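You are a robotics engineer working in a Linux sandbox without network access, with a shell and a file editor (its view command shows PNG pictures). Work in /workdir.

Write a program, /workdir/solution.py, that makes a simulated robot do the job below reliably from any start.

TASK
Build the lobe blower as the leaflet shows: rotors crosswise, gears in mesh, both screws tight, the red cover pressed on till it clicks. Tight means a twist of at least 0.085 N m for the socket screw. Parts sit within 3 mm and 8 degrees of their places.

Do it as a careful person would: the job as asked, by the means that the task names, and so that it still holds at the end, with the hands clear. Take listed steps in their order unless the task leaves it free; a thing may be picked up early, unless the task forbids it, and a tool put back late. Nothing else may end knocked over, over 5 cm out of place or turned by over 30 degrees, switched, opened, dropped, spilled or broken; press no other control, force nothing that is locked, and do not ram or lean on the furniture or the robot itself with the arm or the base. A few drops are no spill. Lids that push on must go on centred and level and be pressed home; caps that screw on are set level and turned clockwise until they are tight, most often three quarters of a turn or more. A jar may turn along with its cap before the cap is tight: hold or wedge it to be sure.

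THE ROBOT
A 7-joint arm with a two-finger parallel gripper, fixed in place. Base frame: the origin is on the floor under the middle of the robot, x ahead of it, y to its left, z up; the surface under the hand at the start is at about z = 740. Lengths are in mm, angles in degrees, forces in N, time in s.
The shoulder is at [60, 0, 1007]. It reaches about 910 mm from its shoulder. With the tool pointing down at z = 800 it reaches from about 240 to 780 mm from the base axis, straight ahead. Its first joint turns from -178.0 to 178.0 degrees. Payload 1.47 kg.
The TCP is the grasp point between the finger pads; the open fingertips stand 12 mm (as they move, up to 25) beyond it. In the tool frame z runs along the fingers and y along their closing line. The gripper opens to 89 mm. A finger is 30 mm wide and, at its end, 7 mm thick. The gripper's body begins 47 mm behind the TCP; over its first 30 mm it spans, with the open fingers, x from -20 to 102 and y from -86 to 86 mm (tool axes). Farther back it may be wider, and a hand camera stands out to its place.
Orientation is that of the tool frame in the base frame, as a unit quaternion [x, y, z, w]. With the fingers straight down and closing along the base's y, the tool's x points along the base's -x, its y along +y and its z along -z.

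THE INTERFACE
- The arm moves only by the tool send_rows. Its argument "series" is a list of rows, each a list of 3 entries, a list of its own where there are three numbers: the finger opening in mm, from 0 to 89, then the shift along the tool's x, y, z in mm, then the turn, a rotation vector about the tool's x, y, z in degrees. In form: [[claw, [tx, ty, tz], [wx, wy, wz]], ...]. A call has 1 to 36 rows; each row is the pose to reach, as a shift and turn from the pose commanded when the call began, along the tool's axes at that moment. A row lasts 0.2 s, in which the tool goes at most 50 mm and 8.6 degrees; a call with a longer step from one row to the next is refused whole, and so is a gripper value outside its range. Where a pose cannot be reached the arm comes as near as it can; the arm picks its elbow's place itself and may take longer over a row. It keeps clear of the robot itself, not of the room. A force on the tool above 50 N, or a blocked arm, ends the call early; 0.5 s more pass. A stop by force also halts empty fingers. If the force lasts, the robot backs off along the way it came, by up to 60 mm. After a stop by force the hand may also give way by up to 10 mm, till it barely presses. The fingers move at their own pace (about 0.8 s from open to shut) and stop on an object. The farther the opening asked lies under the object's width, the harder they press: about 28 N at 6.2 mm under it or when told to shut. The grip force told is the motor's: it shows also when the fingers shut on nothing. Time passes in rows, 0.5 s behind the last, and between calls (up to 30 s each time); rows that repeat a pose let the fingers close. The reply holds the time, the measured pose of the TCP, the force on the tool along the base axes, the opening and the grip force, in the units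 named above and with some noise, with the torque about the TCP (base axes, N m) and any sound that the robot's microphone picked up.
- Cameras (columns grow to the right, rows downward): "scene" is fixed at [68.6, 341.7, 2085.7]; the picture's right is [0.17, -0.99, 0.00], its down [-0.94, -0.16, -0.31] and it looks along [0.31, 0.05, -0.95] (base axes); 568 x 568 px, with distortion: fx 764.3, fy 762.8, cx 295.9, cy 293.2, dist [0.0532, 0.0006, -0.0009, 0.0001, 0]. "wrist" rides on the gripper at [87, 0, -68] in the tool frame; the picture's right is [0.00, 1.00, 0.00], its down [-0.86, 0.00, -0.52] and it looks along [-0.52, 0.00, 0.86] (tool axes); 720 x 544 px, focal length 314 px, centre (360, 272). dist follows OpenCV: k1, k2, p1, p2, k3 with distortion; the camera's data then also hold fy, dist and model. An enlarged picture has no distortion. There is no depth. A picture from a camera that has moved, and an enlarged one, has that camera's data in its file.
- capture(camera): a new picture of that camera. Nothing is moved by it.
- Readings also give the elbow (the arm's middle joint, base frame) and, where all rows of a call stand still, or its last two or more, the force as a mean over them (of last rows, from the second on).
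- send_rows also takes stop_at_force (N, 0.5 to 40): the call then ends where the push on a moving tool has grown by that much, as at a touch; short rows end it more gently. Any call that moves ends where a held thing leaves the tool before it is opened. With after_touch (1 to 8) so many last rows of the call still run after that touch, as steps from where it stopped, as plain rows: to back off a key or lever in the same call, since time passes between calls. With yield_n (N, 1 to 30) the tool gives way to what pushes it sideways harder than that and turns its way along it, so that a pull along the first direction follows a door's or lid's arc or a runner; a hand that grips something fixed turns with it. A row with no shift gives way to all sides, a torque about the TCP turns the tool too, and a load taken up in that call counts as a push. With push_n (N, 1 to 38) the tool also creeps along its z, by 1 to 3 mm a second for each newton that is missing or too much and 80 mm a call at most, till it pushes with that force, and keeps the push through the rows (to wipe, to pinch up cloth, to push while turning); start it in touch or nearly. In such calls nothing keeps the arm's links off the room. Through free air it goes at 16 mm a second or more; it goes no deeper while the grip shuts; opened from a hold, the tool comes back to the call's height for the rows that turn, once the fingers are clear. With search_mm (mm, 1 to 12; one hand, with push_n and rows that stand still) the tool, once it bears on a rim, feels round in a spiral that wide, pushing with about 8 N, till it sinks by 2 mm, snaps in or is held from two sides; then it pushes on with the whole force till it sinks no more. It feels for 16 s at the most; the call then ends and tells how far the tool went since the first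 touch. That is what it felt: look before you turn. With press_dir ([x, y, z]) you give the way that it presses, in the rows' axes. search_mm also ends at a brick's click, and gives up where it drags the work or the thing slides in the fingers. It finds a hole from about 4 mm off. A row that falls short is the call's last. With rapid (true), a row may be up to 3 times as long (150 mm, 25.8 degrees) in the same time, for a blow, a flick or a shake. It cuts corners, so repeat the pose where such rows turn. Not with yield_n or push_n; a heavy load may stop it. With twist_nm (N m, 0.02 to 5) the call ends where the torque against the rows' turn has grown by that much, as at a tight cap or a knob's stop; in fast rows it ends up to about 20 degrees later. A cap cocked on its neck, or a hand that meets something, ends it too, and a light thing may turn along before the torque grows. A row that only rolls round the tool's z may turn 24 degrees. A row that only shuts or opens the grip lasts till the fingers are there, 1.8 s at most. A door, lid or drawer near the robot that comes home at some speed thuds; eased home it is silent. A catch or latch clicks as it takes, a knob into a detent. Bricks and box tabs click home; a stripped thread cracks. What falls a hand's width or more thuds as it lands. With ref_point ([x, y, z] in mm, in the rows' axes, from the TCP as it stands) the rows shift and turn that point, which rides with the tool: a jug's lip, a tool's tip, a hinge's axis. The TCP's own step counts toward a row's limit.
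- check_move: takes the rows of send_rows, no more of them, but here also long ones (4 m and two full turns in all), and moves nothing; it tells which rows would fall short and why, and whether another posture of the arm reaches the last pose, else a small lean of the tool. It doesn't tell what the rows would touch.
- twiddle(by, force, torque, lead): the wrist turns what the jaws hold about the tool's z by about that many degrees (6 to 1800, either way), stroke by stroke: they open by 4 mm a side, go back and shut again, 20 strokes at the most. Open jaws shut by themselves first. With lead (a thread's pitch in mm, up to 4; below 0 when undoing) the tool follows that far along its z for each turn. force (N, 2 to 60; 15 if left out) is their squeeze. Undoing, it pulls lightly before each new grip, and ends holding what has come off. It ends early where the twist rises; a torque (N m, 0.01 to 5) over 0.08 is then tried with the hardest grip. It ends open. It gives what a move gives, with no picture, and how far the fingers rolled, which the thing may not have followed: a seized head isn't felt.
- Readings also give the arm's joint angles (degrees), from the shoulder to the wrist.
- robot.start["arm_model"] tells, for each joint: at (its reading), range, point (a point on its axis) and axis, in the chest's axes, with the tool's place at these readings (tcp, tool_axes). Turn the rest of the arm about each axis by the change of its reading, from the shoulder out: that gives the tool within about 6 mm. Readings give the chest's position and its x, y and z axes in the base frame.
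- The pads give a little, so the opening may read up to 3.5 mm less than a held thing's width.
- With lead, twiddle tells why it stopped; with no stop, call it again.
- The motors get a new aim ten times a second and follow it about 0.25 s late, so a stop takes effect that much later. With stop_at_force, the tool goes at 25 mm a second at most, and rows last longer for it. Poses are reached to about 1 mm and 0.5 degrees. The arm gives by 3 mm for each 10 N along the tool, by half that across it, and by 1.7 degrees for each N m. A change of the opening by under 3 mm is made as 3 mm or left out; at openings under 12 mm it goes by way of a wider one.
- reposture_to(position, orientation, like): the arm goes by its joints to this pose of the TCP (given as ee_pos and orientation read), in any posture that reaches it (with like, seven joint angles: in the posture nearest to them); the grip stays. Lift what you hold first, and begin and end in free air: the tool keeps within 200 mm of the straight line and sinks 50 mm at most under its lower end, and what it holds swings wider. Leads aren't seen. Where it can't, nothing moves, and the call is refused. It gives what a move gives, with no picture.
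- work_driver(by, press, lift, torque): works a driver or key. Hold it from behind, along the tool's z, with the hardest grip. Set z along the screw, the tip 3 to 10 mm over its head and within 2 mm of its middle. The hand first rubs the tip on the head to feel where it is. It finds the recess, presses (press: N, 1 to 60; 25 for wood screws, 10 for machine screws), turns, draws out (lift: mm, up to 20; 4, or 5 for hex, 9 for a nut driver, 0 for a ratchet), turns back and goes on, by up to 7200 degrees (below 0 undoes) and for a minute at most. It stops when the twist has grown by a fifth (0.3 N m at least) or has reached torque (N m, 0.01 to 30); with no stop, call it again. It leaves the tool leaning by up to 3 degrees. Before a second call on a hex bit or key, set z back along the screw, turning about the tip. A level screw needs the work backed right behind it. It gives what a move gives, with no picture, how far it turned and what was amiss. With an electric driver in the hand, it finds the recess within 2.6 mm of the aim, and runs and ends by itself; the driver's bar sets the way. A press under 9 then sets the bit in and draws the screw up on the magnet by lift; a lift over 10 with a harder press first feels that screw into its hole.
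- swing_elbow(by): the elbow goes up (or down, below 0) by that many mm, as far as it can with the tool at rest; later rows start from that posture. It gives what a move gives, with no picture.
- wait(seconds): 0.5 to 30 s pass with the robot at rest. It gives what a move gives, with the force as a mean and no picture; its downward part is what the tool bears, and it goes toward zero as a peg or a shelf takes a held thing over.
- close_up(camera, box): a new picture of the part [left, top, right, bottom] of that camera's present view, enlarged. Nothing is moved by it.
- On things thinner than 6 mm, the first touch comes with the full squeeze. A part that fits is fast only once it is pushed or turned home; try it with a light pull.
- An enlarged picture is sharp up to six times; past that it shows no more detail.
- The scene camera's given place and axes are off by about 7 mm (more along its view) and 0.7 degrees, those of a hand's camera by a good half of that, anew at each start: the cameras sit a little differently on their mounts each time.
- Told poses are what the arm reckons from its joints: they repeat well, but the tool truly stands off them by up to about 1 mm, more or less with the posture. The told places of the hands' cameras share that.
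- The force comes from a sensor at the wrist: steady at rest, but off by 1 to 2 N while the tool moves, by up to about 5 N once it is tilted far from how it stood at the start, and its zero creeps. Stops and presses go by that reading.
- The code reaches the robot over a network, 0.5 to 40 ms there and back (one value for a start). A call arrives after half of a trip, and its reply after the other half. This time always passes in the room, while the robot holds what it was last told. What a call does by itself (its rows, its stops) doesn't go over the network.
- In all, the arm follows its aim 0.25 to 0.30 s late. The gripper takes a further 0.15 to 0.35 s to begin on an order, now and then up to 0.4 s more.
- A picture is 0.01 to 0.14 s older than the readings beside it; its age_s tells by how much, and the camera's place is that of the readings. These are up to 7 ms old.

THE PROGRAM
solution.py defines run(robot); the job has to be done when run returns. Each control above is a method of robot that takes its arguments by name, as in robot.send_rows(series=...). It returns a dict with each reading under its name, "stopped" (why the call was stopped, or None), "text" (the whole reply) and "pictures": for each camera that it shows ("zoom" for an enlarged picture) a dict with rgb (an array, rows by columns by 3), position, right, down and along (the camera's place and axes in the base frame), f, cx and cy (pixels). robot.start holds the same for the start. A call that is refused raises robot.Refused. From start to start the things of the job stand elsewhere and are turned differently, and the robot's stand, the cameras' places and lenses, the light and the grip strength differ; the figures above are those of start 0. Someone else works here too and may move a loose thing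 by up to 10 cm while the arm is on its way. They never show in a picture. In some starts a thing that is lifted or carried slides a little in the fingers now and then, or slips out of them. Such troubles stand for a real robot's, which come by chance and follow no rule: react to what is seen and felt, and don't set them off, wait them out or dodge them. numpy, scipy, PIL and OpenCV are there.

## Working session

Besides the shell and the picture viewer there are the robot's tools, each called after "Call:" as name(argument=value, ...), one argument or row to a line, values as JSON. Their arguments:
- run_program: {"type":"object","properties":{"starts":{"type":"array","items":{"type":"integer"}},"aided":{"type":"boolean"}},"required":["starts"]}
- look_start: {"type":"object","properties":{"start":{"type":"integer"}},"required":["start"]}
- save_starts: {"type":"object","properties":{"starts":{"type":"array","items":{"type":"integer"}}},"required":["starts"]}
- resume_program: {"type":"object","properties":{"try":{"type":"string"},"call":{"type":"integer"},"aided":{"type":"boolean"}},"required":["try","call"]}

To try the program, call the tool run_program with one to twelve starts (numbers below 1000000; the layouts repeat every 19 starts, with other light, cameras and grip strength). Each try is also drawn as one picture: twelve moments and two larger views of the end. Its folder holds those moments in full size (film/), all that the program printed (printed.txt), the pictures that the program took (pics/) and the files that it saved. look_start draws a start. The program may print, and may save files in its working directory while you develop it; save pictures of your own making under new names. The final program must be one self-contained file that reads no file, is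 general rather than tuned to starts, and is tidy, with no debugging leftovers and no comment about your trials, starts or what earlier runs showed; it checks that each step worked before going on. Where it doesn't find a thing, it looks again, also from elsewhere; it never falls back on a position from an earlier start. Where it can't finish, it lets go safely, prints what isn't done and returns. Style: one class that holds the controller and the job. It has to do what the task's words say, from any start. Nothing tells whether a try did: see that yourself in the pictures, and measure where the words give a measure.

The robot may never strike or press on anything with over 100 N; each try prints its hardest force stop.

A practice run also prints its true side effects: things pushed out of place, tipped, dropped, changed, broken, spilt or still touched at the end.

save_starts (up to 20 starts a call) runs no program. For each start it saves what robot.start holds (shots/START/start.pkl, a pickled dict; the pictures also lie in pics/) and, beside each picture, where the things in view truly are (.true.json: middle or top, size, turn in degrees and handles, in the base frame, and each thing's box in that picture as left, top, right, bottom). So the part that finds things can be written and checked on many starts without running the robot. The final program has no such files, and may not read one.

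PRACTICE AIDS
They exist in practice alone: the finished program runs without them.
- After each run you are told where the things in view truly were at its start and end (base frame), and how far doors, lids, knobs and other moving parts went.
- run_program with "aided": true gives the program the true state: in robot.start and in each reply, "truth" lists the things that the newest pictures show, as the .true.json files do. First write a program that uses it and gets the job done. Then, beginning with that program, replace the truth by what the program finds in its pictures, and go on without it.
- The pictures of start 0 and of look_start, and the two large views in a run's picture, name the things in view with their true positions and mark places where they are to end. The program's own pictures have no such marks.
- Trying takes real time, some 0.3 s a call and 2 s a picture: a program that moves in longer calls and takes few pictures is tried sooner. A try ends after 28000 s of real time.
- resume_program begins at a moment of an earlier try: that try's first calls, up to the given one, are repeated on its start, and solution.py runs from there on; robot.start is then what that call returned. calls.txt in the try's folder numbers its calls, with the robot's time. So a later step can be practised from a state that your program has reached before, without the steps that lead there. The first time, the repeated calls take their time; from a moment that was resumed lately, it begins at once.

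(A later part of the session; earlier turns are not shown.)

```bash
cd /workdir; cat src/e_class.py src/f_look.py
```

```text
# ---------------------------------------------------------------------------------- the job


class BlowerBuilder:
    """Drives the robot and builds the blower. A step that doesn't work raises RuntimeError."""

    def __init__(self, robot):
        self.robot = robot
        self.eye = EYE
        self.eye_offsets = []
        self.table = 740.0
        self.things = []
        self.base = None
        self.overview = []
        self.held = self.grip = self.width = self.fitting = None
        self.opening = 89.0
        self.clicked = False
        self.read(robot.start)
        self.aim = self.tool

    # ---------------------------------------------------------------------------- moving

    def read(self, reply):
        self.reply = reply
        self.tool = frame(reply["ee_pos"], Rotation.from_quat(reply["orientation"]).as_rotvec(degrees=True))
        self.wrench = np.r_[reply["wrist_force"], 1000 * np.array(reply["wrist_torque"])]
        self.clicked |= bool(re.search(r"heard:.*(snap|click)", reply.get("text", "")))
        if self.held:
            self.held.pose = self.tool @ self.grip
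            if reply["opening"] < 0.45 * self.width or "left the tool" in (reply.get("stopped") or ""):
                part, self.held, self.aim = self.held, None, self.tool
                part.pose, part.lost = flat(*part.pose[:2, 3], self.table), True
                raise RuntimeError(f"the {part.kind} slipped out of the fingers")

    def send(self, poses, **options):
        """Runs through tool poses, one a row; tells whether the robot stopped before their end."""
        for first in range(0, len(poses), 36):
            part = poses[first:first + 36]
            steps = [inv(self.aim) @ pose for pose in part]
            rows = [[float(self.opening), step[:3, 3].tolist(), turn_of(step).tolist()] for step in steps]
            self.read(self.robot.send_rows(series=rows, **options))
            self.aim = self.tool if self.reply["stopped"] else part[-1]
            if self.reply["stopped"]:
                return True
        return False

    def straight(self, goal, step=30.0, **options):
        distance, angle = apart(self.aim, goal)
        count = int(max(distance / step, angle / 8)) + 1
        return self.send([between(self.aim, goal, k / count) for k in range(1, count + 1)] + [goal], **options)

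    def rest(self):
        """Stands still for a moment and tells the load on the tool."""
        self.send([self.aim] * 2)
        return self.wrench

    def working_point(self):
        """The foot of what is held, or else the fingertips, in tool axes."""
        return self.grip[:3, 3] if self.held else fingertip(self.opening) * UP

    def worth_correcting(self, error):
        """An error of the tool's pose, with a tilt too small for the joints put as a shift of the working point."""
        if norm(error[3:]) > np.radians(0.7):
            return error
        return np.r_[error[:3] + np.cross(error[3:], self.tool[:3, :3] @ self.working_point()), 0, 0, 0]

    def settle(self, goal, tolerance=0.4):
        """Corrects what is left between the told pose and the goal."""
        for _ in range(5):
            error = self.worth_correcting(offset_of(self.tool, goal))
            if norm(error[:2]) < tolerance and abs(error[2]) < 2 * tolerance and not error[3:].any():
                break
            self.aim = with_offset(goal, 0.8 * error)
            self.straight(goal)

    def press(self, goal, force, tare, step=2.0):
        """Pushes straight down to goal, or till the push reaches force; tells how far short it stopped.

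        The arm gives sideways and tips under load, so each step aims off by what it is about to give."""
        give, stuck = compliance(goal), 0.0
        push = np.r_[UP, np.cross(goal[:3, :3] @ self.working_point(), UP)]
        slack = self.worth_correcting(offset_of(self.tool, self.aim) - give @ (self.wrench - tare))
        for _ in range(70):
            borne, height = self.wrench - tare, self.tool[2, 3]
            if height - goal[2, 3] < 0.3 or borne[2] > force or norm(borne[:3]) > 46:
                break
            slack += 0.6 * self.worth_correcting(offset_of(self.tool, self.aim) - give @ borne - slack)
            slack[2] = height - self.aim[2, 3] - (give @ push)[2] * borne[2]
            stride = step * (1 + 0.6 * (stuck > 0.8)) if stuck > 0.3 else min(step, height - goal[2, 3] + 0.2)
            target = shifted(goal, (height - (1 - stuck) * stride - goal[2, 3]) * UP)
            wanted = min(borne[2] + stuck * stride / give[2, 2], force + 1.5) * push
            command = with_offset(target, -give @ wanted - slack)
            if self.send([between(self.aim, command, 0.5), command, command]):
                break
            stuck = np.clip(1 - (height - self.tool[2, 3]) / stride, 0, 1)
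        return self.tool[2, 3] - goal[2, 3]

    def ease(self, tare):
        """Takes the load off the tool where it stands."""
        self.straight(with_offset(self.aim, compliance(self.tool) @ (self.wrench - tare) * 0.5), 8)
        self.straight(self.tool, 8)

    def set_opening(self, opening):
        self.opening = float(np.clip(opening, 0, 89))
        self.rest()

    def rise(self):
        """Goes straight up till the hand and its load are clear of the parts."""
        goal = self.above(self.tool, self.load())
        self.aim = self.tool
        self.straight(between(self.tool, goal, min(1, 25 / max(apart(self.tool, goal)[0], 1))), 6)
        self.straight(goal, 20)

    def repose(self, goal):
        """Goes to a pose by the joints, and so into the posture that the plans count on."""
        self.read(self.robot.reposture_to(position=goal[:3, 3].tolist(), like=posture(goal).joints.tolist(),
                                          orientation=Rotation.from_matrix(goal[:3, :3]).as_quat().tolist()))
        self.aim = goal

    def travel(self, goal):
        """Goes to a pose in free air, round all that is known."""
        route = self.route(self.tool, goal, self.load())
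        if route is None:
            raise RuntimeError("there is no free way")
        if self.send(route) or apart(self.tool, goal)[0] > 15:
            raise RuntimeError("the arm was stopped on its way")
        if abs(self.reply["joint angles"][2]) > 10:
            self.read(self.robot.swing_elbow(by=80))
        self.settle(goal, 1.5)

    # -------------------------------------------------------------------------- planning

    def load(self):
        return self.held and (self.held.kind, self.grip)

    def the(self, kind):
        return next(thing for thing in self.things if thing.kind == kind)

    def others(self, *without):
        """The things on the bench whose places are known."""
        return [thing for thing in self.things if not thing.lost and not any(thing is t for t in (self.held, *without))]

    def cloud(self, *without):
        """Points on all that stands on the bench."""
        return np.vstack([np.zeros((1, 3))] + [moved(t.pose, MODELS[t.kind].points) for t in self.others(*without)])

    def lowest(self, tool, opening, load=None):
        """Height over the bench of the lowest point of the hand and its load."""
        points = moved(tool, corners(hand(round(opening))).reshape(-1, 3))
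        if load:
            points = np.vstack([points, moved(tool @ load[1], MODELS[load[0]].points)])
        return points[:, 2].min() - self.table

    def above(self, tool, load=None):
        """The pose straight above, from which the hand and its load can travel."""
        tops = [t.pose[2, 3] + MODELS[t.kind].height + 8 - self.table for t in self.others()
                if t.kind != "leaflet" and norm(t.pose[:2, 3] - tool[:2, 3]) < 70]
        return shifted(tool, max(max([CRUISE] + tops) - self.lowest(tool, 20, load), 0) * UP)

    def room(self, tool, opening, cloud, load=None):
        """Least distance of the arm, the hand and its load from the cloud; negative out of reach."""
        arm = posture(tool)
        if arm is None:
            return -99.0
        least, local = 30.0, moved(inv(tool), cloud)
        near = local[(abs(local - (20, 0, -135)) < (120, 120, 195)).all(1)]
        if len(near):
            least = min(least, gap(near, hand(round(opening))).min())
        if load:
            local, shape = moved(inv(load[1]), local), MODELS[load[0]]
            near = local[norm(local, axis=1) < shape.size + 30]
            if len(near):
                least = min(least, gap(near, shape.solids).min())
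        tall = cloud[cloud[:, 2] > min(arm.wrist[2], arm.elbow[2]) - 110]
        if len(tall):
            link = np.linspace(arm.elbow, arm.wrist, 10)
            least = min(least, norm(tall[:, None] - link, axis=2).min() - 80)
        return least

    def berth(self, kind, pose, grip, opening, cloud):
        """The hand's room when it holds a part at a pose, and on the way straight up from there."""
        tool = pose @ inv(grip)
        top = self.above(tool, (kind, grip))
        if not posture(tool) or not posture(top) or self.lowest(tool, opening - 8) < 0.7:
            return -99.0
        least = self.room(tool, opening, cloud)
        if least < 0:
            return least
        return min(least, *(self.room(between(tool, top, share), opening, cloud) for share in (0.2, 0.5, 1)))

    def best_seat(self, kind, seat, grip, width, cloud, sweep=0, period=None):
        """Of the turns in which a part suits its seat, the handiest one and its worth; negative if none will do.

        With sweep the hand also needs room to turn clockwise that far."""
        best = (-1.0, seat)
        for turn in range(0, 360, period or (15 if sweep else MODELS[kind].period or 15)):
            poses = [seat @ flat(yaw=turn - part) for part in np.unique(np.linspace(0, sweep, 4))]
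            arms = [posture(pose @ inv(grip)) for pose in poses]
            if not all(arms) or np.ptp([arm.joints[6] for arm in arms]) > 180:
                continue
            strain = max(abs(arm.joints[6]) / 150 + abs(arm.joints[4]) / 40 + 20 / arm.joints[5] for arm in arms)
            if 9 - strain > best[0]:
                room = min(self.berth(kind, pose, grip, width + 6, cloud) for pose in poses)
                if room > 0.4:
                    best = max(best, (min(room, 4) + 5 - strain, poses[0]), key=lambda choice: choice[0])
        return best

    def route(self, start, goal, load=None):
        """Rows that lead from start to goal: straight on if that is free, else higher up and nearer in."""
        cloud, opening = self.cloud(), self.width if load else max(self.opening, self.reply["opening"])
        first, last = polar(start), polar(goal)
        ends = [self.room(pose, opening, cloud, load) for pose in (start, goal)]
        needed = min(14, min(ends) - 1) if min(ends) > -90 else 5
        floor = min(self.lowest(start, opening, load), self.lowest(goal, opening, load), CRUISE) - 8
        for radius, rise in sorted(product((900, 620, 540, 460, 380), (0, 30, 70, 120, 200)),
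                                   key=lambda way: way[1] + 0.3 * (900 - way[0])):
            for keep in (1, 0):
                stations = [first, last]
                for index, end in ((1, first), (-1, last)):
                    if rise or radius < 900:
                        over = end * (1, 1, 1, 1, keep, keep)
                        over[1:3] = min(end[1], radius), max(first[2], last[2]) + rise
                        stations.insert(index, over)
                rows = self.rows_through(stations)
                checks = [between(a, b, share) for a, b in zip(rows, rows[1:]) for share in (0.5, 1)]
                if all(map(posture, checks[3:])) and all(
                        self.lowest(pose, opening, load) > floor and self.room(pose, opening, cloud, load) > needed
                        for pose in checks[3::5] + checks[3:]):
                    return rows[1:]
        return None

    @staticmethod
    def rows_through(stations):
        rows = [from_polar(*stations[0])]
        for start, end in zip(stations, stations[1:]):
            fine = [from_polar(*values) for values in np.linspace(start, end, 9)]
            count = int(8 * max(max(d / 40, a / 8) for d, a in map(apart, fine, fine[1:]))) + 1
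            rows += [from_polar(*values) for values in np.linspace(start, end, count + 1)[1:]] + fine[-1:]
        return rows

    def choose_grasp(self, part, seats, sweep=0):
        """The grasp and opening with which a part can go to its seats, or else be stood or laid in a handier place."""
        cloud = self.cloud(part)
        near = cloud[norm(cloud[:, :2] - part.pose[:2, 3], axis=1) < 400]
        options = []
        for index, grasp in enumerate(GRASPS[part.kind]):
            tool = part.pose @ inv(grasp.grip)
            if posture(tool) and tool[2, 2] < -0.5:
                options.append((grasp.cost + abs(polar(tool)[3] - polar(self.tool)[3]) / 150
                                + abs(posture(tool).joints[6]) / 150 + 4 * part.failed.count(index), index, grasp))
        for aim in ("seat", "stand", "lay"):
            best, spots = (np.inf,), [] if aim == "seat" else self.spots(part, aim == "lay")
            for cost, index, grasp in sorted(options, key=lambda option: option[0]):
                if cost > best[0] - 2 or aim == "seat" and not grasp.fits:
                    continue
                for opening in (min(grasp.width + 16, 89), grasp.width + 8):
                    room = self.berth(part.kind, part.pose, grasp.grip, opening, near)
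                    if room > 6:
                        break
                cost += 2 * (10 - min(room, 10)) + (opening < grasp.width + 9)
                if room < 0.8 or cost > best[0] - 2:
                    continue
                if aim == "seat":
                    worth = min(self.best_seat(part.kind, seat, grasp.grip, grasp.width, cloud, sweep)[0]
                                for seat in seats)
                else:
                    worth = -1 if self.parking(part, spots, grasp.grip, grasp.width) is None else 7
                if worth > 0 and cost + 9 - worth < best[0]:
                    best = (cost + 9 - worth, index, opening)
            if len(best) > 1:
                return best[1:]
        raise RuntimeError(f"there is no way to take the {part.kind}")

    def spots(self, part, lying=False):
        """Poses in which a part may be put down: in its rack, or on a free stretch of the bench within easy reach."""
        if part.kind in RACKS and not lying:
            return [part.home]
        if lying and part.kind not in LYING:
            return []
        rest = LYING[part.kind][0] if lying else np.eye(4)
        grid = [flat(*from_polar(azimuth, radius, self.table, 0)[:3, 3], azimuth)
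                for azimuth in range(-90, 91, 4) for radius in range(340, 521 if lying else 641, 25)]
        places = np.array(grid)[:, :3, 3]
        radius = norm(moved(rest, MODELS[part.kind].points)[:, :2], axis=1).max()
        around = np.array([places + (radius + 25) * heading(angle) for angle in range(0, 360, 30)])
        on_bench = np.sort(likeness(self.overview, self.eye, "bench", around), axis=0)[2] > 0.4
        cloud = self.cloud(part)
        space = cKDTree(cloud[:, :2]).query(places[:, :2])[0] - radius
        order = np.argsort(norm(places - part.pose[:3, 3], axis=1) / 15 - np.minimum(space, 60))
        spots = [grid[k] for k in order if on_bench[k] and space[k] > 8]
        if not lying:
            return spots[:12]
        raising = [grasp for grasp in GRASPS[part.kind] if grasp.raises]
        spots = (spot @ flat(yaw=turn) @ rest for spot in spots[:40] for turn in BOTH_WAYS)
        return list(islice((spot for spot in spots if any(
            self.berth(part.kind, spot, grasp.grip, grasp.width + 10, cloud) > 6 for grasp in raising)), 8))

    def parking(self, part, spots, grip, width):
        """The first of these spots, turned as suits the hand, at which a part that is so held can be put down."""
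        cloud = self.cloud(part)
        for spot in spots:
            for period in (360,) if tilt_of(spot) > 45 else (360, 180) if part.kind == "key" else (15,):
                worth, pose = self.best_seat(part.kind, spot, grip, width, cloud, period=period)
                if worth > 0:
                    return pose
        return None

    # --------------------------------------------------------------------------- looking

    def picture(self, points=None, thing=None):
        """A wrist picture, enlarged to take in these points if any are given."""
        if points is None:
            picture = self.robot.capture(camera="wrist")["pictures"]["wrist"]
        else:
            pixels = project(LENS, self.tool @ self.eye, points)
            low, high = np.clip(pixels.min(0), 0, LENS.size), np.clip(pixels.max(0), 0, LENS.size)
            half = LENS.size * np.clip(((high - low) / LENS.size).max(), 1 / 6, 1) / 2
            middle = np.clip((low + high) / 2, half, LENS.size - half)
            box = np.r_[middle - half, middle + half].round().astype(int).tolist()
            picture = self.robot.close_up(camera="wrist", box=box)["pictures"]["zoom"]
        axes = Rotation.from_matrix(np.c_[picture["right"], picture["down"], picture["along"]])
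        told = frame(picture["position"], axes.as_rotvec(degrees=True)) @ inv(EYE)
        self.eye_offsets.append(self.tool[:3, 3] - told[:3, 3])
        tool = shifted(told, np.median(self.eye_offsets, axis=0))
        return make_view(picture, tool, self.blockers(tool, thing))

    def blockers(self, tool, thing=None):
        """The posed solids that can stand between the camera and a thing."""
        found = [(tool, hand(round(min(self.reply["opening"] + 1, 89)))[:10])]
        if self.held and self.held is not thing:
            found.append((tool @ self.grip, MODELS[self.held.kind].solids))
        return found + [(other.pose, MODELS[other.kind].solids) for other in self.others(thing)]

    def close_up(self, thing, margin=8.0):
        box = moved(thing.pose, corners(MODELS[thing.kind].solids).reshape(-1, 3))
        return self.picture(np.vstack([box + margin * heading(angle) for angle in range(0, 360, 45)]), thing)

    def free(self, poses):
        """Those of the tool poses that are well clear of everything and that the arm can get to."""
        cloud = self.cloud()
        return (pose for pose in poses if self.room(pose, self.width if self.held else self.opening, cloud, self.load()) > 10
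                and self.route(self.tool, pose, self.load()) is not None)

    def vantages(self, point, height=150, spins=range(-135, 136, 45)):
        """Free tool poses from which the camera sees a point, the nearest first."""
        azimuth, radius = polar(flat(*point))[:2]
        poses = [from_polar(azimuth, np.clip(radius, 300, 650) - inward, self.table + height, spin) @ flat(-25)
                 for inward in (0, 70, 140) for spin in sorted(spins, key=lambda spin: abs(spin - polar(self.tool)[3]))]
        return self.free(poses)

    def scan(self, spin=90):
        """Pictures of the whole bench from high up, taken round the robot both ways till the bench ends."""
        views, first = [], np.clip(polar(self.tool)[0], -75, 75)
        for way in (-1, 1):
            for azimuth in np.arange(first + 25 * (way > 0), 101 * way, 25 * way):
                self.travel(from_polar(azimuth, 500, self.table + 340, spin))
                views.append(self.picture())
                ray = [[from_polar(azimuth + 10 * way, radius, self.table, 0)[:3, 3] for radius in range(250, 850, 20)]]
                if likeness(views[-1:], self.eye, "bench", np.array(ray)).mean() < 0.05:
                    break
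        return views

    def sightings(self, views, kind, area=BENCH, rest=None, count=4):
        """What may be things of a kind in the pictures, other than those that are known, best first."""
        others = [thing for thing in self.others() if RACKS.get(thing.kind) != kind]
        if kind in RACKS and rest is None:
            racks = [thing for thing in others if thing.kind == RACKS[kind]]
            others = [thing for thing in others if thing.kind == kind]
            if kind != "key":
                return [pin for rack in racks for pin in pins(views, self.eye, kind, rack)
                        if all(apart(pin.pose, other.pose)[0] > 15 for other in others)][:count]
        return [thing for thing in candidates(views, self.eye, kind, self.table, area, others, rest, count)
                if thing.merit > 0.04]

    def take_stock(self, kinds):
        """Notes where the things of these kinds stand; those that don't show count as lost."""
        for kind in kinds:
            self.things = [thing for thing in self.things if thing.kind != kind]
            found = self.sightings(self.overview, kind, count=STOCK[kind] + 3)
            for index in range(STOCK[kind]):
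                pose = found[index].pose if index < len(found) else flat(*self.tool[:2, 3], self.table)
                self.things.append(SimpleNamespace(kind=kind, pose=pose, home=pose, lost=index >= len(found),
                                                   seat=None, failed=[]))

    def survey(self):
        """Finds all things on the bench."""
        self.straight(shifted(self.tool, max(self.table + 360 - self.tool[2, 3], 0) * UP))
        self.repose(from_polar(np.clip(polar(self.tool)[0], -75, 75), 500, self.table + 340, 90))
        for spin in (90, -90):
            self.overview += self.scan(spin)
            if self.eye is EYE:
                self.take_stock(["leaflet", "base", "key"])
                self.base = self.the("base")
                self.calibrate()
            self.take_stock([kind for kind in STOCK if kind != "base"])
            if not any(thing.lost for thing in self.things):
                return
        for kind in ("dowel rack", "screw rack"):
            self.find(self.the(kind))

    def calibrate(self):
        """Finds how the camera truly sits on the hand from views of the base with the hand turned and leaned."""
        self.find(self.base, 190)
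        middle, views = moved(self.base.pose, (0, 0, 25)), []
        azimuth = polar(self.base.pose)[0]
        for spin, lean, height, back in ((-150, 0, 130, 0), (-75, 0, 130, 0), (0, 0, 130, 0), (75, 0, 130, 0),
                                         (150, 0, 130, 0), (90, 0, 200, 90), (90, -25, 135, 40), (90, 20, 135, -40),
                                         (-90, 0, 120, 70), (-90, 20, 135, -40)):
            poses = [flat(*middle + (height + rise) * UP - inward * heading(azimuth) - back * heading(azimuth + spin),
                          azimuth + spin) @ FINGERS_DOWN @ frame(turn=(0, lean, 0))
                     for inward, rise in product((0, 40, 80, 120), (0, 30))]
            for pose in islice(self.free(poses), 1):
                self.travel(pose)
                views.append(self.close_up(self.base, 14))
        eye, pose, error = fit_eye(views, self.eye, self.base.pose)
        if len(views) < 5 or error > 0.25:
            raise RuntimeError("the camera couldn't be calibrated")
        self.eye, self.table = eye, pose[2, 3]
        self.base.pose = flat(*pose[:3, 3], yaw_of(pose) + 90 * (1 - out_side(views, eye, pose)))

    def spot(self, thing, reach=8.0):
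        """Measures a thing from where the hand is; tells whether it is there."""
        view, kind, shape = self.close_up(thing, reach + 5), thing.kind, MODELS[thing.kind]
        upright = tilt_of(thing.pose) < 20
        turn = np.clip(300 / shape.size, 1.5, 4) * (shape.period > 0 or not upright)
        pose, lean = thing.pose, 1.5 if kind in RACKS or not upright else 0.02
        for share in (1, 0.3):
            turns = np.arange(0, 180, 3) if kind == "gear" else np.unique(np.arange(-3, 4) * turn * share)
            pose = align([view], self.eye, kind, pose, reach * share, turns, reach * share / 7)[1]
        spread = (2, 2, 0.2 if self.eye is not EYE else 4, lean, lean, turn + 0.01)
        pose, agree = fit([view], self.eye, kind, pose, spread, (1.5, 0.7), inv(pose) @ flat(*pose[:3, 3]))
        if agree < 0.55:
            return False
        if thing is self.base:
            self.move_base(pose)
        thing.pose, thing.lost = pose, False
        return True

    def move_base(self, pose):
        """Notes a new pose of the base and of all that is fitted to it."""
        shift = pose @ inv(self.base.pose)
        for thing in self.things:
            if thing is self.base or thing.seat is not None:
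                thing.pose = shift @ thing.pose

    def inspect(self, thing, height=150, looks=2):
        """Goes to look at a thing, from more than one side if need be; tells whether it is there."""
        for spins in islice(((-90, -45, 0, 45, 90), (-135, 135), (0,)), looks):
            for pose in islice(self.vantages(thing.pose[:3, 3], height, spins), 1):
                self.travel(pose)
                if self.spot(thing, 12):
                    return True
        return False

    def find(self, thing, height=150):
        """Makes sure where a thing is: looks at its place, then round that place, then all over the bench."""
        if not self.held:
            self.opening = 89.0
        if not thing.lost and self.inspect(thing, height):
            return
        thing.lost, place, views = True, thing.pose[:3, 3].copy(), []
        for spin in (-100, 0, 100):
            for pose in islice(self.vantages(place, 250, (spin, spin + 30, spin - 30)), 1):
                self.travel(pose)
                views.append(self.picture())
        if views and self.recognise(thing, views, [(centre - 200, centre + 200) for centre in place[:2]], height):
            return
        for spin in (90, -90):
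            if self.recognise(thing, self.scan(spin), BENCH, height):
                return
        raise RuntimeError(f"the {thing.kind} is nowhere to be seen")

    def recognise(self, thing, views, area, height):
        """Takes a close look at what may be a lost thing in the pictures; tells whether it was found."""
        place = thing.pose
        for rest in [None] + LYING.get(thing.kind, []):
            for sighting in self.sightings(views, thing.kind, area, rest)[:2]:
                if thing is self.base:
                    self.move_base(sighting.pose @ flat(yaw=180 * (abs(wrap(yaw_of(sighting.pose) - yaw_of(place))) > 90)))
                else:
                    thing.pose = sighting.pose
                if self.inspect(thing, height, 1):
                    return True
        return False

    def measure_grip(self):
        """Finds how the held part sits in the fingers now; tells whether it could be made out."""
        part, view = self.held, self.close_up(self.held, 14)
        pivot = inv(self.grip) @ flat(z=fingertip(self.width) - 6)
        pose, agree = fit([view], self.eye, part.kind, view.tool @ self.grip, (0.7, 0.3, 0.05, 0.3, 0.7, 1), (1.5, 0.7), pivot)
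        if agree < 0.75:
            slips = np.array([view.tool[:3, :3] @ (x, 0, z) for x, z in product(np.arange(-8, 8.1), np.arange(-8, 16.1))])
            best = (-1.0,)
            for turn in range(-30, 31, 3):
                turned = view.tool @ self.grip @ pivot @ frame(turn=(0, turn, 0)) @ inv(pivot)
                scores = match(view, self.eye, part.kind, turned, slips, 0.8)[0] - 0.002 * norm(slips, axis=1)
                best = max(best, (scores.max(), shifted(turned, slips[scores.argmax()])), key=lambda found: found[0])
            slipped, better = fit([view], self.eye, part.kind, best[1], (2, 0.3, 2, 0.3, 3, 3), pivot=pivot)
            if better > agree + 0.08:
                pose, agree = slipped, better
        if agree > 0.45:
            self.grip = inv(view.tool) @ pose
        return agree > 0.45
```

```bash
cd /workdir; cat src/g_job.py src/h_run.py dev/log.py dev/build.sh dev/dry.py
```

```text
    # -------------------------------------------------------------------------- handling

    def attempt(self, action, *arguments, tries=5):
        """Does a step, and takes it up again from a safe pose each time that something goes wrong."""
        for left in reversed(range(tries)):
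            try:
                return action(*arguments)
            except (RuntimeError, self.robot.Refused) as trouble:
                if not left:
                    raise
                print(f"Trying again, as {trouble}.")
                self.back_off()

    def back_off(self):
        """Frees the hand and takes it up, with what it holds."""
        self.aim = self.tool
        try:
            if not self.held:
                self.set_opening(max(self.opening, self.reply["opening"] + 6))
            self.rise()
        except RuntimeError as trouble:
            print(f"Backing off again, as {trouble}.")
            self.rise()

    def fetch(self, part, seats, sweep=0):
        """Takes a part so that it can go to all these seats, by way of a handier place if need be."""
        for _ in range(8):
            if self.held:
                if self.held is part and self.fitting and all(
                        self.best_seat(part.kind, seat, self.grip, self.width, self.cloud(), sweep)[0] > 0
                        for seat in seats):
                    return
                self.park()
            if part.lost:
                self.find(part)
            planned = part.pose
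            index, opening = self.choose_grasp(part, seats, sweep)
            goal = part.pose @ inv(GRASPS[part.kind][index].grip)
            top = self.above(goal)
            self.opening = opening
            self.travel(next(self.free([self.above(goal @ flat(z=-apart(goal, top)[0]))]), top))
            if not self.spot(part):
                self.find(part)
            elif all(np.less(apart(planned, part.pose), (3, 5))):
                self.grasp(part, index)
        raise RuntimeError(f"the {part.kind} couldn't be taken")

    def grasp(self, part, index):
        """Comes straight down on a part, takes hold of it and lifts it."""
        grasp = GRASPS[part.kind][index]
        goal = part.pose @ inv(grasp.grip)
        part.failed.append(index)
        if apart(part.pose, part.home)[0] < 8:
            part.home = flat(*part.pose[:3, 3], yaw_of(part.pose))
        self.travel(self.above(goal))
        self.straight(shifted(goal, 2 * UP), 5, stop_at_force=6)
        if self.tool[2, 3] > goal[2, 3] + 5:
            raise RuntimeError(f"the fingers met something over the {part.kind}")
        self.settle(goal, 0.6)
        self.set_opening(0)
        if not -4.5 < self.reply["opening"] - grasp.width < 3:
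            raise RuntimeError(f"the fingers missed the {part.kind}")
        self.held, self.width, self.fitting = part, grasp.width, grasp.fits
        self.grip = shifted(grasp.grip, (inv(self.tool) @ part.pose - grasp.grip)[:3, 3] * (1, 0, 1))
        self.rise()
        self.measure_grip()

    def holding(self, pose, foot):
        """The tool's pose that has the held part over a pose, with its foot at this height over the bench."""
        return shifted(pose, (self.table + foot - pose[2, 3]) * UP) @ inv(self.grip)

    def hover(self, pose, foot):
        """Brings the held part straight down to just over a height; tells the load on the tool there."""
        goal = self.holding(pose, foot + 3)
        self.travel(self.above(goal, self.load()))
        self.straight(shifted(goal, UP), 5, stop_at_force=6)
        if self.tool[2, 3] > goal[2, 3] + 4:
            raise RuntimeError(f"the {self.held.kind} met something on its way down")
        self.settle(goal)
        return self.rest()

    def lower(self, pose, gates, feel=6, push=6, twist=0):
        """Puts the held part down at a pose, feeling its way in at each gate; tells how far short it stays."""
        foot = pose[2, 3] - self.table
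        tare = self.hover(pose, [*gates, foot][0])
        for gate, below in zip(gates, [*gates[1:], foot]):
            for count, nudge in enumerate(nudges(twist, gate == gates[0])):
                if count:
                    self.straight(shifted(self.tool, 2 * UP))
                    self.straight(self.holding(pose @ nudge, gate + 2))
                if self.press(self.holding(pose @ nudge, gate - 3.5), feel, tare) < 1.5:
                    break
            else:
                raise RuntimeError(f"the {self.held.kind} doesn't go in")
            pose = pose @ nudge
            if gate - below > 10 and push < 15:
                self.straight(self.holding(pose, below + 3), 3, stop_at_force=5)
        short = self.press(self.holding(pose, foot - 1.5), push, tare) - 1.5
        self.ease(tare)
        return short

    def release(self):
        """Opens the fingers and takes them up and away."""
        part, self.held = self.held, None
        part.failed = []
        self.set_opening(self.width + 6)
        self.rise()

    def park(self):
        """Stands the held part in its rack or on the bench."""
        part = self.held
        self.measure_grip()
        for lying in (False, True):
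            pose = self.parking(part, self.spots(part, lying), self.grip, self.width)
            if pose is not None:
                break
        else:
            raise RuntimeError(f"there is no place to put the {part.kind}")
        gates = (MODELS[RACKS[part.kind]].height,) if part.kind in RACKS and not lying else ()
        if self.lower(pose, gates, push=4) > 4:
            raise RuntimeError(f"the {part.kind} doesn't come down")
        part.pose = pose
        self.release()

    # -------------------------------------------------------------------------- building

    def sight_base(self, tool):
        """Measures the base and the grip afresh from beside the pose in which the hand is to work."""
        ahead = heading(yaw_of(tool))
        tool = self.above(shifted(tool, (self.base.pose[:3, 3] - tool[:3, 3]) * (1, 1, 0)), self.load())
        places = [(-30, 110), (-30, -110), (-100, 0)]
        if not self.held or MODELS[self.held.kind].solids[0, 3] < 20:
            places.insert(0, (-50, 0))
        poses = [shifted(tool, x * ahead + y * np.cross(UP, ahead) + rise * UP) for rise in (8, 25) for x, y in places]
        for pose in islice(self.free(poses), 2):
            self.travel(pose)
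            if self.spot(self.base):
                break
        else:
            self.find(self.base, self.tool[2, 3] - self.table + 40)
        if self.held:
            self.measure_grip()

    def seat_for(self, seat, sweep=0):
        """The pose in which the held part best goes to a seat on the base, after a fresh look at both."""
        for fresh in (False, True):
            worth, pose = self.best_seat(self.held.kind, self.base.pose @ seat, self.grip, self.width, self.cloud(), sweep)
            if worth < 0:
                raise RuntimeError(f"the {self.held.kind} can't reach its place as it is held")
            if not fresh:
                self.sight_base(pose @ inv(self.grip))
        return pose

    def install(self, step):
        """Puts a part in its place on the base, presses it home and makes sure that it sits there."""
        if step.part is None:
            step.part = min((thing for thing in self.things if thing.kind == step.kind and thing.seat is None),
                            key=lambda thing: (thing.lost, apart(thing.pose, self.base.pose)[0]))
        part = step.part
        if part.seat is None:
            self.fetch(part, [self.base.pose @ step.drop])
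            pose = self.seat_for(step.drop)
            self.clicked = False
            short = self.lower(pose, step.gates, step.feel, step.push, step.twist)
            if short > (4 if step.kind == "screw" else 1.5) and step.tips is None:
                if short > 10 or step.kind == "screw" or self.standing(part, step.seat) > 1.3:
                    raise RuntimeError(f"the {step.kind} doesn't go home")
                short = 0
            if step.kind == "casing":
                self.draw_near()
            part.seat = step.seat
            part.pose = self.base.pose @ shifted(step.drop, max(short, 0) * UP)
            self.release()
        if step.kind == "bearing":
            return self.press_home(part, step.tips)
        if step.kind == "screw":
            self.run_down(part)
        if self.sits(part):
            return
        if step.tips is not None:
            self.press_home(part, step.tips)
        if step.tips is None or not self.sits(part):
            raise RuntimeError(f"the {step.kind} doesn't sit in its place")

    def draw_near(self):
        """Slides the base by the casing towards the robot, if the far screw would be out of the key's reach."""
        azimuth, radius = max((polar(self.base.pose @ flat(*hole))[:2] for hole in SCREW_HOLES), key=lambda p: p[1])
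        cloud = self.cloud(*(thing for thing in self.things if thing is self.base or thing.seat is not None))
        for way in np.arange(min(radius - 660, 42), 8, -5):
            shift = -way * heading(azimuth)
            if gap(moved(inv(shifted(self.base.pose, shift)), cloud), MODELS["base"].solids).min() > 12:
                start = self.tool
                self.straight(shifted(self.aim, shift), 3, stop_at_force=25)
                self.straight(self.tool)
                self.move_base(shifted(self.base.pose, (self.tool[:3, 3] - start[:3, 3]) * (1, 1, 0)))
                return

    def standing(self, part, seat):
        """How far over a seat on the base a part shows from where the hand is; infinite if it doesn't show."""
        seat = self.base.pose @ seat
        view = self.close_up(part, 12)
        rises = np.arange(-2, 16, 0.5)
        rise = rises[match(view, self.eye, part.kind, seat, rises[:, None] * UP, 0.5)[0].argmax()]
        pose, agree = max((fit([view], self.eye, part.kind, shifted(seat, start * UP), (0.4, 0.4, 2, 0.3, 0.3, 1), (1.5, 0.7))
                           for start in (rise, 0)), key=lambda found: found[1])
        return pose[2, 3] - seat[2, 3] if agree > 0.45 else np.inf

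    def sits(self, part):
        """Whether a part shows in its place; the cover also has to have clicked."""
        if part.kind == "cover" and not self.clicked:
            return False
        rise = self.standing(part, part.seat)
        if rise > 1.3:
            self.sight_base(self.tool)
            rise = min(rise, self.standing(part, part.seat))
        if np.isfinite(rise):
            part.pose = self.base.pose @ shifted(part.seat, rise * (rise > 1.3) * UP)
        return rise < (2.5 if part.kind == "rotor" else 1.3)

    def over(self, part, height, yaw, opening):
        """The upright tool pose with the fingertips on a part's axis, this high over the bench."""
        return flat(*part.pose[:2, 3], self.table + height + fingertip(opening), yaw) @ FINGERS_DOWN

    def press_home(self, part, opening):
        """Presses a part down with the fingertips till it bears on its seat."""
        top = part.seat[2, 3] + MODELS[part.kind].height
        goal = self.over(part, top, yaw_of(self.tool), opening)
        near = shifted(goal, (max(part.pose[2, 3] - self.table - part.seat[2, 3], 0) + 4) * UP)
        self.opening = opening
        self.travel(self.above(goal))
        self.rest()
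        self.straight(near, 5, stop_at_force=5)
        self.settle(self.aim)
        tare = self.rest()
        self.press(shifted(goal, 0.5 * UP), 44, tare, 1.3)
        force = 44 if part.kind == "cover" and not self.clicked else min(self.wrench[2] - tare[2] + 6, 44)
        short = self.press(shifted(goal, -2.5 * UP), force, tare, 1.3) - 2.5
        self.ease(tare)
        part.pose = self.base.pose @ shifted(part.seat, max(short, 0) * UP)
        self.rise()
        if short > 1.5:
            raise RuntimeError(f"the {part.kind} doesn't go home")

    # ---------------------------------------------------------------------------- screws

    def roll(self, pose_at, start, end, **options):
        """Runs through the poses for angles from start to end, which differ by a turn about the tool's z."""
        angles = np.linspace(start, end, int(abs(end - start) / 22) + 2)
        return self.send([pose_at(angle) for angle in (*angles[1:], end)], **options)

    def run_down(self, screw):
        """Turns a screw in with the fingers till its head is down, opening them only where they clear the boss."""
        side = yaw_of(self.base.pose) + np.degrees(np.arctan2(SCREW_HOLES[1][1], SCREW_HOLES[1][0] - PITCH))
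        stroke, start = max(((stroke, side + turn) for stroke in (90, 180, 270) for turn in range(0, 360, 90)
                             if self.can_turn([self.over(screw, 84, side + turn - part, 10) for part in range(0, stroke + 1, 45)])),
                            default=(0, 0))
        if not stroke:
            raise RuntimeError("the screw is out of the fingers' reach")
        self.opening = 16.0
        self.travel(self.above(self.over(screw, 84, start, 10)))
        left, stops = min(screw.pose[2, 3] - self.table - screw.seat[2, 3], 8), 0
        while stops < 2 and left > -2.5:
            height = 73.2 + np.clip(left - 1.8, 0, 4)
            self.straight(self.over(screw, height, start, 10), 4, stop_at_force=8)
            self.settle(self.over(screw, height, start, 10), 0.6)
            self.set_opening(0)
            if not 6 < self.reply["opening"] < 13:
                raise RuntimeError("the fingers missed the screw")
            stopped = self.roll(lambda angle: self.over(screw, max(height - (start - angle) / 360, 73), angle, 10),
                                start, start - stroke, twist_nm=0.06)
            turned = (start + 5 - yaw_of(self.tool)) % 360 - 5
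            left, stops = left - turned / 360, stops + 1 if stopped and turned < 90 else int(stopped)
            self.set_opening(16)
            self.straight(self.over(screw, 84, start - turned, 10))
            self.roll(lambda angle: self.over(screw, 84, angle, 10), start - turned, start)
        screw.pose = self.base.pose @ screw.seat
        self.rise()

    @staticmethod
    def can_turn(poses):
        arms = [posture(pose) for pose in poses]
        return all(arms) and abs(np.diff([arm.joints[6] for arm in arms])).max() < 180

    def tighten(self, key, screw):
        """Sets the key into a screw's head and turns it clockwise till the screw is tight."""
        socket = shifted(screw.seat, 56 * UP)
        self.fetch(key, [self.base.pose @ shifted(part.seat, 56 * UP) for part in self.things if part.kind == "screw"],
                   KEY_SWEEP)
        seat = self.seat_for(socket, KEY_SWEEP)
        tare, depth, tries, strokes = self.hover(seat, 79), socket[2, 3], nudges(0, True), 0
        while tries and strokes < 40:
            pose, turned, twist = seat @ tries[0], 0, 0
            self.straight(self.holding(pose, 82))
            self.settle(self.holding(pose, 82), 0.3)
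            self.press(self.holding(pose, depth - 1), 4, tare, 1.5)
            rim, engaged = key.pose[2, 3], key.pose[2, 3] - self.table < depth + 1
            while turned < (KEY_SWEEP if engaged else 70) and twist < TIGHT:
                angle = 3 if engaged else 7
                self.turn_key(-angle)
                borne, turned = self.wrench - tare, turned + angle
                twist = borne[5] + np.cross(self.tool[:3, 3] - key.pose[:3, 3], borne[:3])[2]
                engaged = engaged or twist > 70 or key.pose[2, 3] < min(rim - 1.5, self.table + depth + 1.5)
            self.turn_key(4)
            self.straight(shifted(self.aim, 10 * UP), 4)
            if twist >= TIGHT:
                return self.rise()
            strokes += engaged
            tries = tries if engaged else tries[1:]
        raise RuntimeError("the key doesn't take the screw")

    def turn_key(self, angle):
        axis = flat(*self.held.pose[:3, 3])
        goal = axis @ flat(yaw=angle) @ inv(axis) @ self.aim
        self.send([between(self.aim, goal, 0.5)] + [goal] * 3)

    def put_back(self, key):
        """Returns the key to its rack."""
        if self.held is not key:
            self.fetch(key, [key.home])
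        self.park()

    # ------------------------------------------------------------------------------- run

    def build(self):
        """Does the whole job; where it can't, it lets go and prints what is left."""
        lower_works, screws, upper_works = plan()
        tasks = [("find the parts", self.survey, ())]
        tasks += [(f"fit a {step.kind}", self.install, (step,)) for step in lower_works + screws]
        tasks += [("tighten a screw", lambda step: self.tighten(self.the("key"), step.part), (step,)) for step in screws]
        tasks += [("put the key back", lambda: self.put_back(self.the("key")), ())]
        tasks += [(f"fit a {step.kind}", self.install, (step,)) for step in upper_works]
        for index, (_, action, arguments) in enumerate(tasks):
            try:
                self.attempt(action, *arguments)
            except (RuntimeError, self.robot.Refused) as trouble:
                print(f"Giving up, as {trouble}. Not done: {', '.join(task[0] for task in tasks[index:])}.")
                break
        else:
            print("The blower is built.")
        self.withdraw()

    def withdraw(self):
        """Puts down what is still held and takes the hand clear."""
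        try:
            self.back_off()
            if self.held:
                self.attempt(self.park, tries=2)
            self.straight(shifted(self.tool, 60 * UP))
        except (RuntimeError, self.robot.Refused) as trouble:
            print(f"The hand stays where it is, as {trouble}.")


def run(robot):
    BlowerBuilder(robot).build()


# ---- development only
import time, pickle, traceback, functools
np.set_printoptions(precision=2,suppress=True,linewidth=250)
NAMES={'blower base plate':'base','rotor casing':'casing','head plate':'head plate','sealed bearing':'bearing','dowel pin':'dowel','lobe rotor':'rotor','timing gear':'gear','socket screw':'screw','gear cover':'cover','hex key':'key'}
def xyz(T): return np.r_[T[:3,3],yaw_of(T),tilt_of(T)].round(2)
LOG=open('log.txt','w',buffering=1)
class Proxy:
    def __init__(s,r): s.r=r; s.start=r.start; s.Refused=r.Refused; s.n=0; s.t=r.start.get('t',0); s.truth=[]; s.depth=0; s.pics=0; s.seen={}
    def log(s,*a): print('%5d %6.1f'%(s.n,s.t),'  '*s.depth,*a,file=LOG)
    def __getattr__(s,name):
        def call(**k):
            try: r=getattr(s.r,name)(**k)
            except s.Refused as e: s.log('REFUSED',name,e); raise
            s.n+=1; s.t=r.get('t',s.t)
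            if name in('capture','close_up'):
                s.pics+=1; s.truth=r.get('truth') or []
            h=re.findall(r'heard:[^\n]*',r.get('text',''))
            if h: s.log('HEARD',h)
            if r.get('stopped'): s.log('STOP',name,r['stopped'][:110],'F',r.get('wrist_force'))
            return r
        return call
def traced(name,show=lambda s,a,r:'',enter=None):
    f=getattr(BlowerBuilder,name)
    def g(s,*a,**k):
        R=s.robot; c=time.process_time()
        if enter: R.log('>',name,enter(s,a)); R.depth+=1
        try: r=f(s,*a,**k)
        except Exception as e:
            if enter: R.depth-=1
            if not getattr(e,'told',0): R.log('RAISE',name,repr(e)); e.told=1
            raise
        if enter: R.depth-=1
        t=show(s,a,r); c=time.process_time()-c
        if t: R.log(name,t,'cpu %.0f'%c if c>3 else '')
        return r
    setattr(BlowerBuilder,name,g)
def truth_of(s,t,pose=None):
    pose=t.pose if pose is None else pose; c=moved(pose,(0,0,MODELS[t.kind].height/2)); L=[x for x in s.robot.truth if NAMES.get(x['name'])==t.kind]
    if not L: return ''
    x=min(L,key=lambda x:norm(x['centre']-c)); p=MODELS[t.kind].period
    return 'TRUE d=%s dyaw=%.1f tilt=%s/%.1f z=%s'%((x['centre']-c).round(1),wrap(x['yaw']-yaw_of(pose),p) if p else 0,x['tilt'],tilt_of(pose),np.array(x['foot_top_z'])-740)
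_fit=fit; AG=[]
def fit(*a,**k):
    r=_fit(*a,**k); AG.append(round(float(r[1]),2)); return r
def ag():
    r=AG[-3:]; AG.clear(); return r
def slip(s):
    g=getattr(s,'g0',s.grip); return '%s %s'%((s.grip[:3,3]-g[:3,3]).round(1),turn_of(s.grip@inv(g)).round(1))
_mg=BlowerBuilder.measure_grip
def mg(s): s.g0=s.grip.copy(); return _mg(s)
BlowerBuilder.measure_grip=mg
def dump(s,fn):
    pickle.dump(({k:v for k,v in s.__dict__.items() if k not in('robot','reply','overview')}),open(fn,'wb'))
traced('survey',lambda s,a,r:'\n'+'\n'.join('      %s %s %s'%(t.kind,xyz(t.pose),'LOST'*t.lost) for t in s.things),lambda s,a:'')
traced('calibrate',lambda s,a,r:'%s %s base %s'%(s.eye[:3,3]-EYE[:3,3],turn_of(s.eye@inv(EYE)),xyz(s.base.pose))+truth_of(s,s.base))
traced('spot',lambda s,a,r:'%s %s pic %d %s %s %s'%(a[0].kind,r,s.robot.pics,ag(),xyz(a[0].pose),truth_of(s,a[0])))
traced('measure_grip',lambda s,a,r:'%s pic %d %s %s op %s %s'%(r,s.robot.pics,ag(),slip(s),s.reply['opening'],truth_of(s,s.held,s.tool@s.grip)))
traced('standing',lambda s,a,r:'%s %s pic %d %s %s'%(a[0].kind,round(r,1),s.robot.pics,ag(),truth_of(s,a[0],s.base.pose@a[1])))
traced('choose_grasp',lambda s,a,r:'%s %s lean %s fits %s r %.0f'%(a[0].kind,r,tilt_of(GRASPS[a[0].kind][r[0]].grip@FINGERS_DOWN).round(),GRASPS[a[0].kind][r[0]].fits,polar(a[0].pose)[1]))
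traced('press',lambda s,a,r:'z %.1f short %.1f F %s/%.0f op %s'%(moved(s.tool,s.working_point())[2]-s.table,r,(s.wrench-a[2])[:3].round(1),a[1],s.reply['opening']))
traced('turn_key',lambda s,a,r:'%s z %.1f F %s M %.0f'%(a[0],s.held.pose[2,3]-s.table,s.wrench[:3],s.wrench[5]))
traced('roll',lambda s,a,r:'yaw %.0f stopped %s op %s'%(yaw_of(s.tool),r,s.reply['opening']) if s.opening==0 else '')
for n in('find','park','run_down','press_home','tighten','install','put_back','back_off','draw_near','withdraw'):
    traced(n,enter=lambda s,a:getattr(a[0],'kind','') if a else '')
for n in('travel','grasp','fetch','lower','hover','read'): traced(n)
import copy
CTX=open('ctx.pkl','wb')
def keep(name):
    f=getattr(BlowerBuilder,name)
    def g(s,*a,**k):
        st=copy.deepcopy(({k:v for k,v in s.__dict__.items() if k not in('robot','reply','overview')},a,k)); op=s.reply['opening']; n=s.robot.pics; r=None
        try: r=f(s,*a,**k); return r
        finally: pickle.dump(dict(name=name,state=st,opening=op,pic=n+1,last=s.robot.pics,truth=s.robot.truth,result=r,call=s.robot.n,grip=s.grip),CTX); CTX.flush()
    setattr(BlowerBuilder,name,g)
for n in('spot','measure_grip','standing','find'): keep(n)
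def run(robot):
    s=BlowerBuilder(Proxy(robot))
    global print
    import builtins; _p=builtins.print
    def print(*a,**k):
        if k: return _p(*a,**k)
        s.robot.log('PRINT',*a)
        if not a[0].startswith('Trying'): _p(a[0][:110])
    try: s.build()
    except Exception: traceback.print_exc(file=LOG); print('CRASH',traceback.format_exc()[-400:])
    s.robot.log('END cpu',round(time.process_time()),'pics',s.robot.pics); dump(s,'end.pkl')
#!/bin/bash
cd /workdir; cat src/[a-g]_*.py "${@:-src/h_run.py}" > solution.py; python3 -c "import ast;ast.parse(open('solution.py').read())"
import sys,os,pickle,glob,json,time
os.environ['OMP_NUM_THREADS']='1'; os.environ['OPENBLAS_NUM_THREADS']='1'
exec(open('dev/off.py').read())
exec(compile(''.join(open(f).read() for f in sorted(glob.glob('src/[e-g]_*.py'))),'cls','exec'))
def racks(T):
    d=[p for k,p in T if k=='dowel']; c=[p for k,p in T if k=='screw']; mid=lambda x:(x[0][:3,3]+x[1][:3,3])/2*[1,1,0]+[0,0,740]; y=yaw_of(d[0])
    R=flat(*mid(c),y)@flat(35)
    return [('dowel rack',flat(*mid(d),y)@flat(-70)),('screw rack',R),('key',R@flat(50,0,5,90))]
class Fake:
    class Refused(Exception): pass
    def __init__(s,i):
        s.start=pickle.load(open(f'shots/{i}/start.pkl','rb')); s.T=frame(s.start['ee_pos'],Rotation.from_quat(s.start['orientation']).as_rotvec(degrees=True)); s.op=89; s.t=0; s.b=None; s.bad=0
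    def rep(s,stop=None):
        return {'ee_pos':s.T[:3,3],'orientation':Rotation.from_matrix(s.T[:3,:3]).as_quat(),'wrist_force':[0,0,0],'wrist_torque':[0,0,0],'opening':s.op,'stopped':stop,'text':'heard: snap','joint angles':[0]*7,'t':s.t}
    def send_rows(s,series,**k):
        assert 1<=len(series)<=36; A=s.T; P=A
        for c,t,w in series:
            Q=A@frame(t,w); d,a=apart(P,Q); r=turn_of(inv(P)@Q)
            assert d<=50 and (a<=8.6 or a<=24 and norm(r[:2])<.05 and d<1.5),(d,a,r)
            if not posture(Q): s.bad+=1
            P=Q
        s.T=P; s.t+=.2*len(series)+.5; s.op=series[-1][0] or s.b.want
        return s.rep()
    def reposture_to(s,position,orientation,like): s.T=frame(position,Rotation.from_quat(orientation).as_rotvec(degrees=True)); return s.rep()
class B(BlowerBuilder):
    def survey(s):
        T=layout(s.i); T+=racks(T)
        s.things=[SimpleNamespace(kind=k,pose=p,home=p,lost=False,seat=None,failed=[]) for k,p in T]; s.base=s.the('base'); s.want=10
        if s.i in LEAF: s.things.append(SimpleNamespace(kind='leaflet',pose=LEAF[s.i],home=None,lost=False,seat=None,failed=[]))
        s.repose(from_polar(0,500,1080,90))
    def spot(s,t,reach=8): return True
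    def measure_grip(s): return True
    def sits(s,p): p.pose=s.base.pose@p.seat; return True
    def grasp(s,part,index):
        g=GRASPS[part.kind][index]; s.want=g.width; s.notes.append('%s%s%s'%(part.kind[:3],round(tilt_of(g.grip@FINGERS_DOWN)) or '','' if g.fits else '!')); super().grasp(part,index)
    def run_down(s,p): s.want=10; super().run_down(p)
    def press(s,goal,force,tare,step=2):
        s.straight(shifted(goal,UP*(1 if s.held and s.held.kind=='key' else 1.4 if force!=6 else 0))); return 1.4 if force!=6 else 0
    def turn_key(s,a):
        super().turn_key(a); s.k=getattr(s,'k',0)+1 if a<0 else 0
        if s.k>30: s.wrench=np.r_[0,0,0,0,0,200]
    def park(s): s.notes.append('park'); super().park()
    def draw_near(s):
        p=s.base.pose; super().draw_near()
        if apart(p,s.base.pose)[0]>1: s.notes.append('slide%.0f'%apart(p,s.base.pose)[0])
def likeness(views,eye,kind,points): return np.ones(points.shape[:-1])
LEAF={}
for i in map(int,sys.argv[1:]):
    t=time.process_time(); R=Fake(i); b=B(R); R.b=b; b.i=i; b.notes=[]; print('L',i,end=' '); b.build(); print('   ',*b.notes,'sim %.0f cpu %.0f bad %d'%(R.t,time.process_time()-t,R.bad),flush=True)
```

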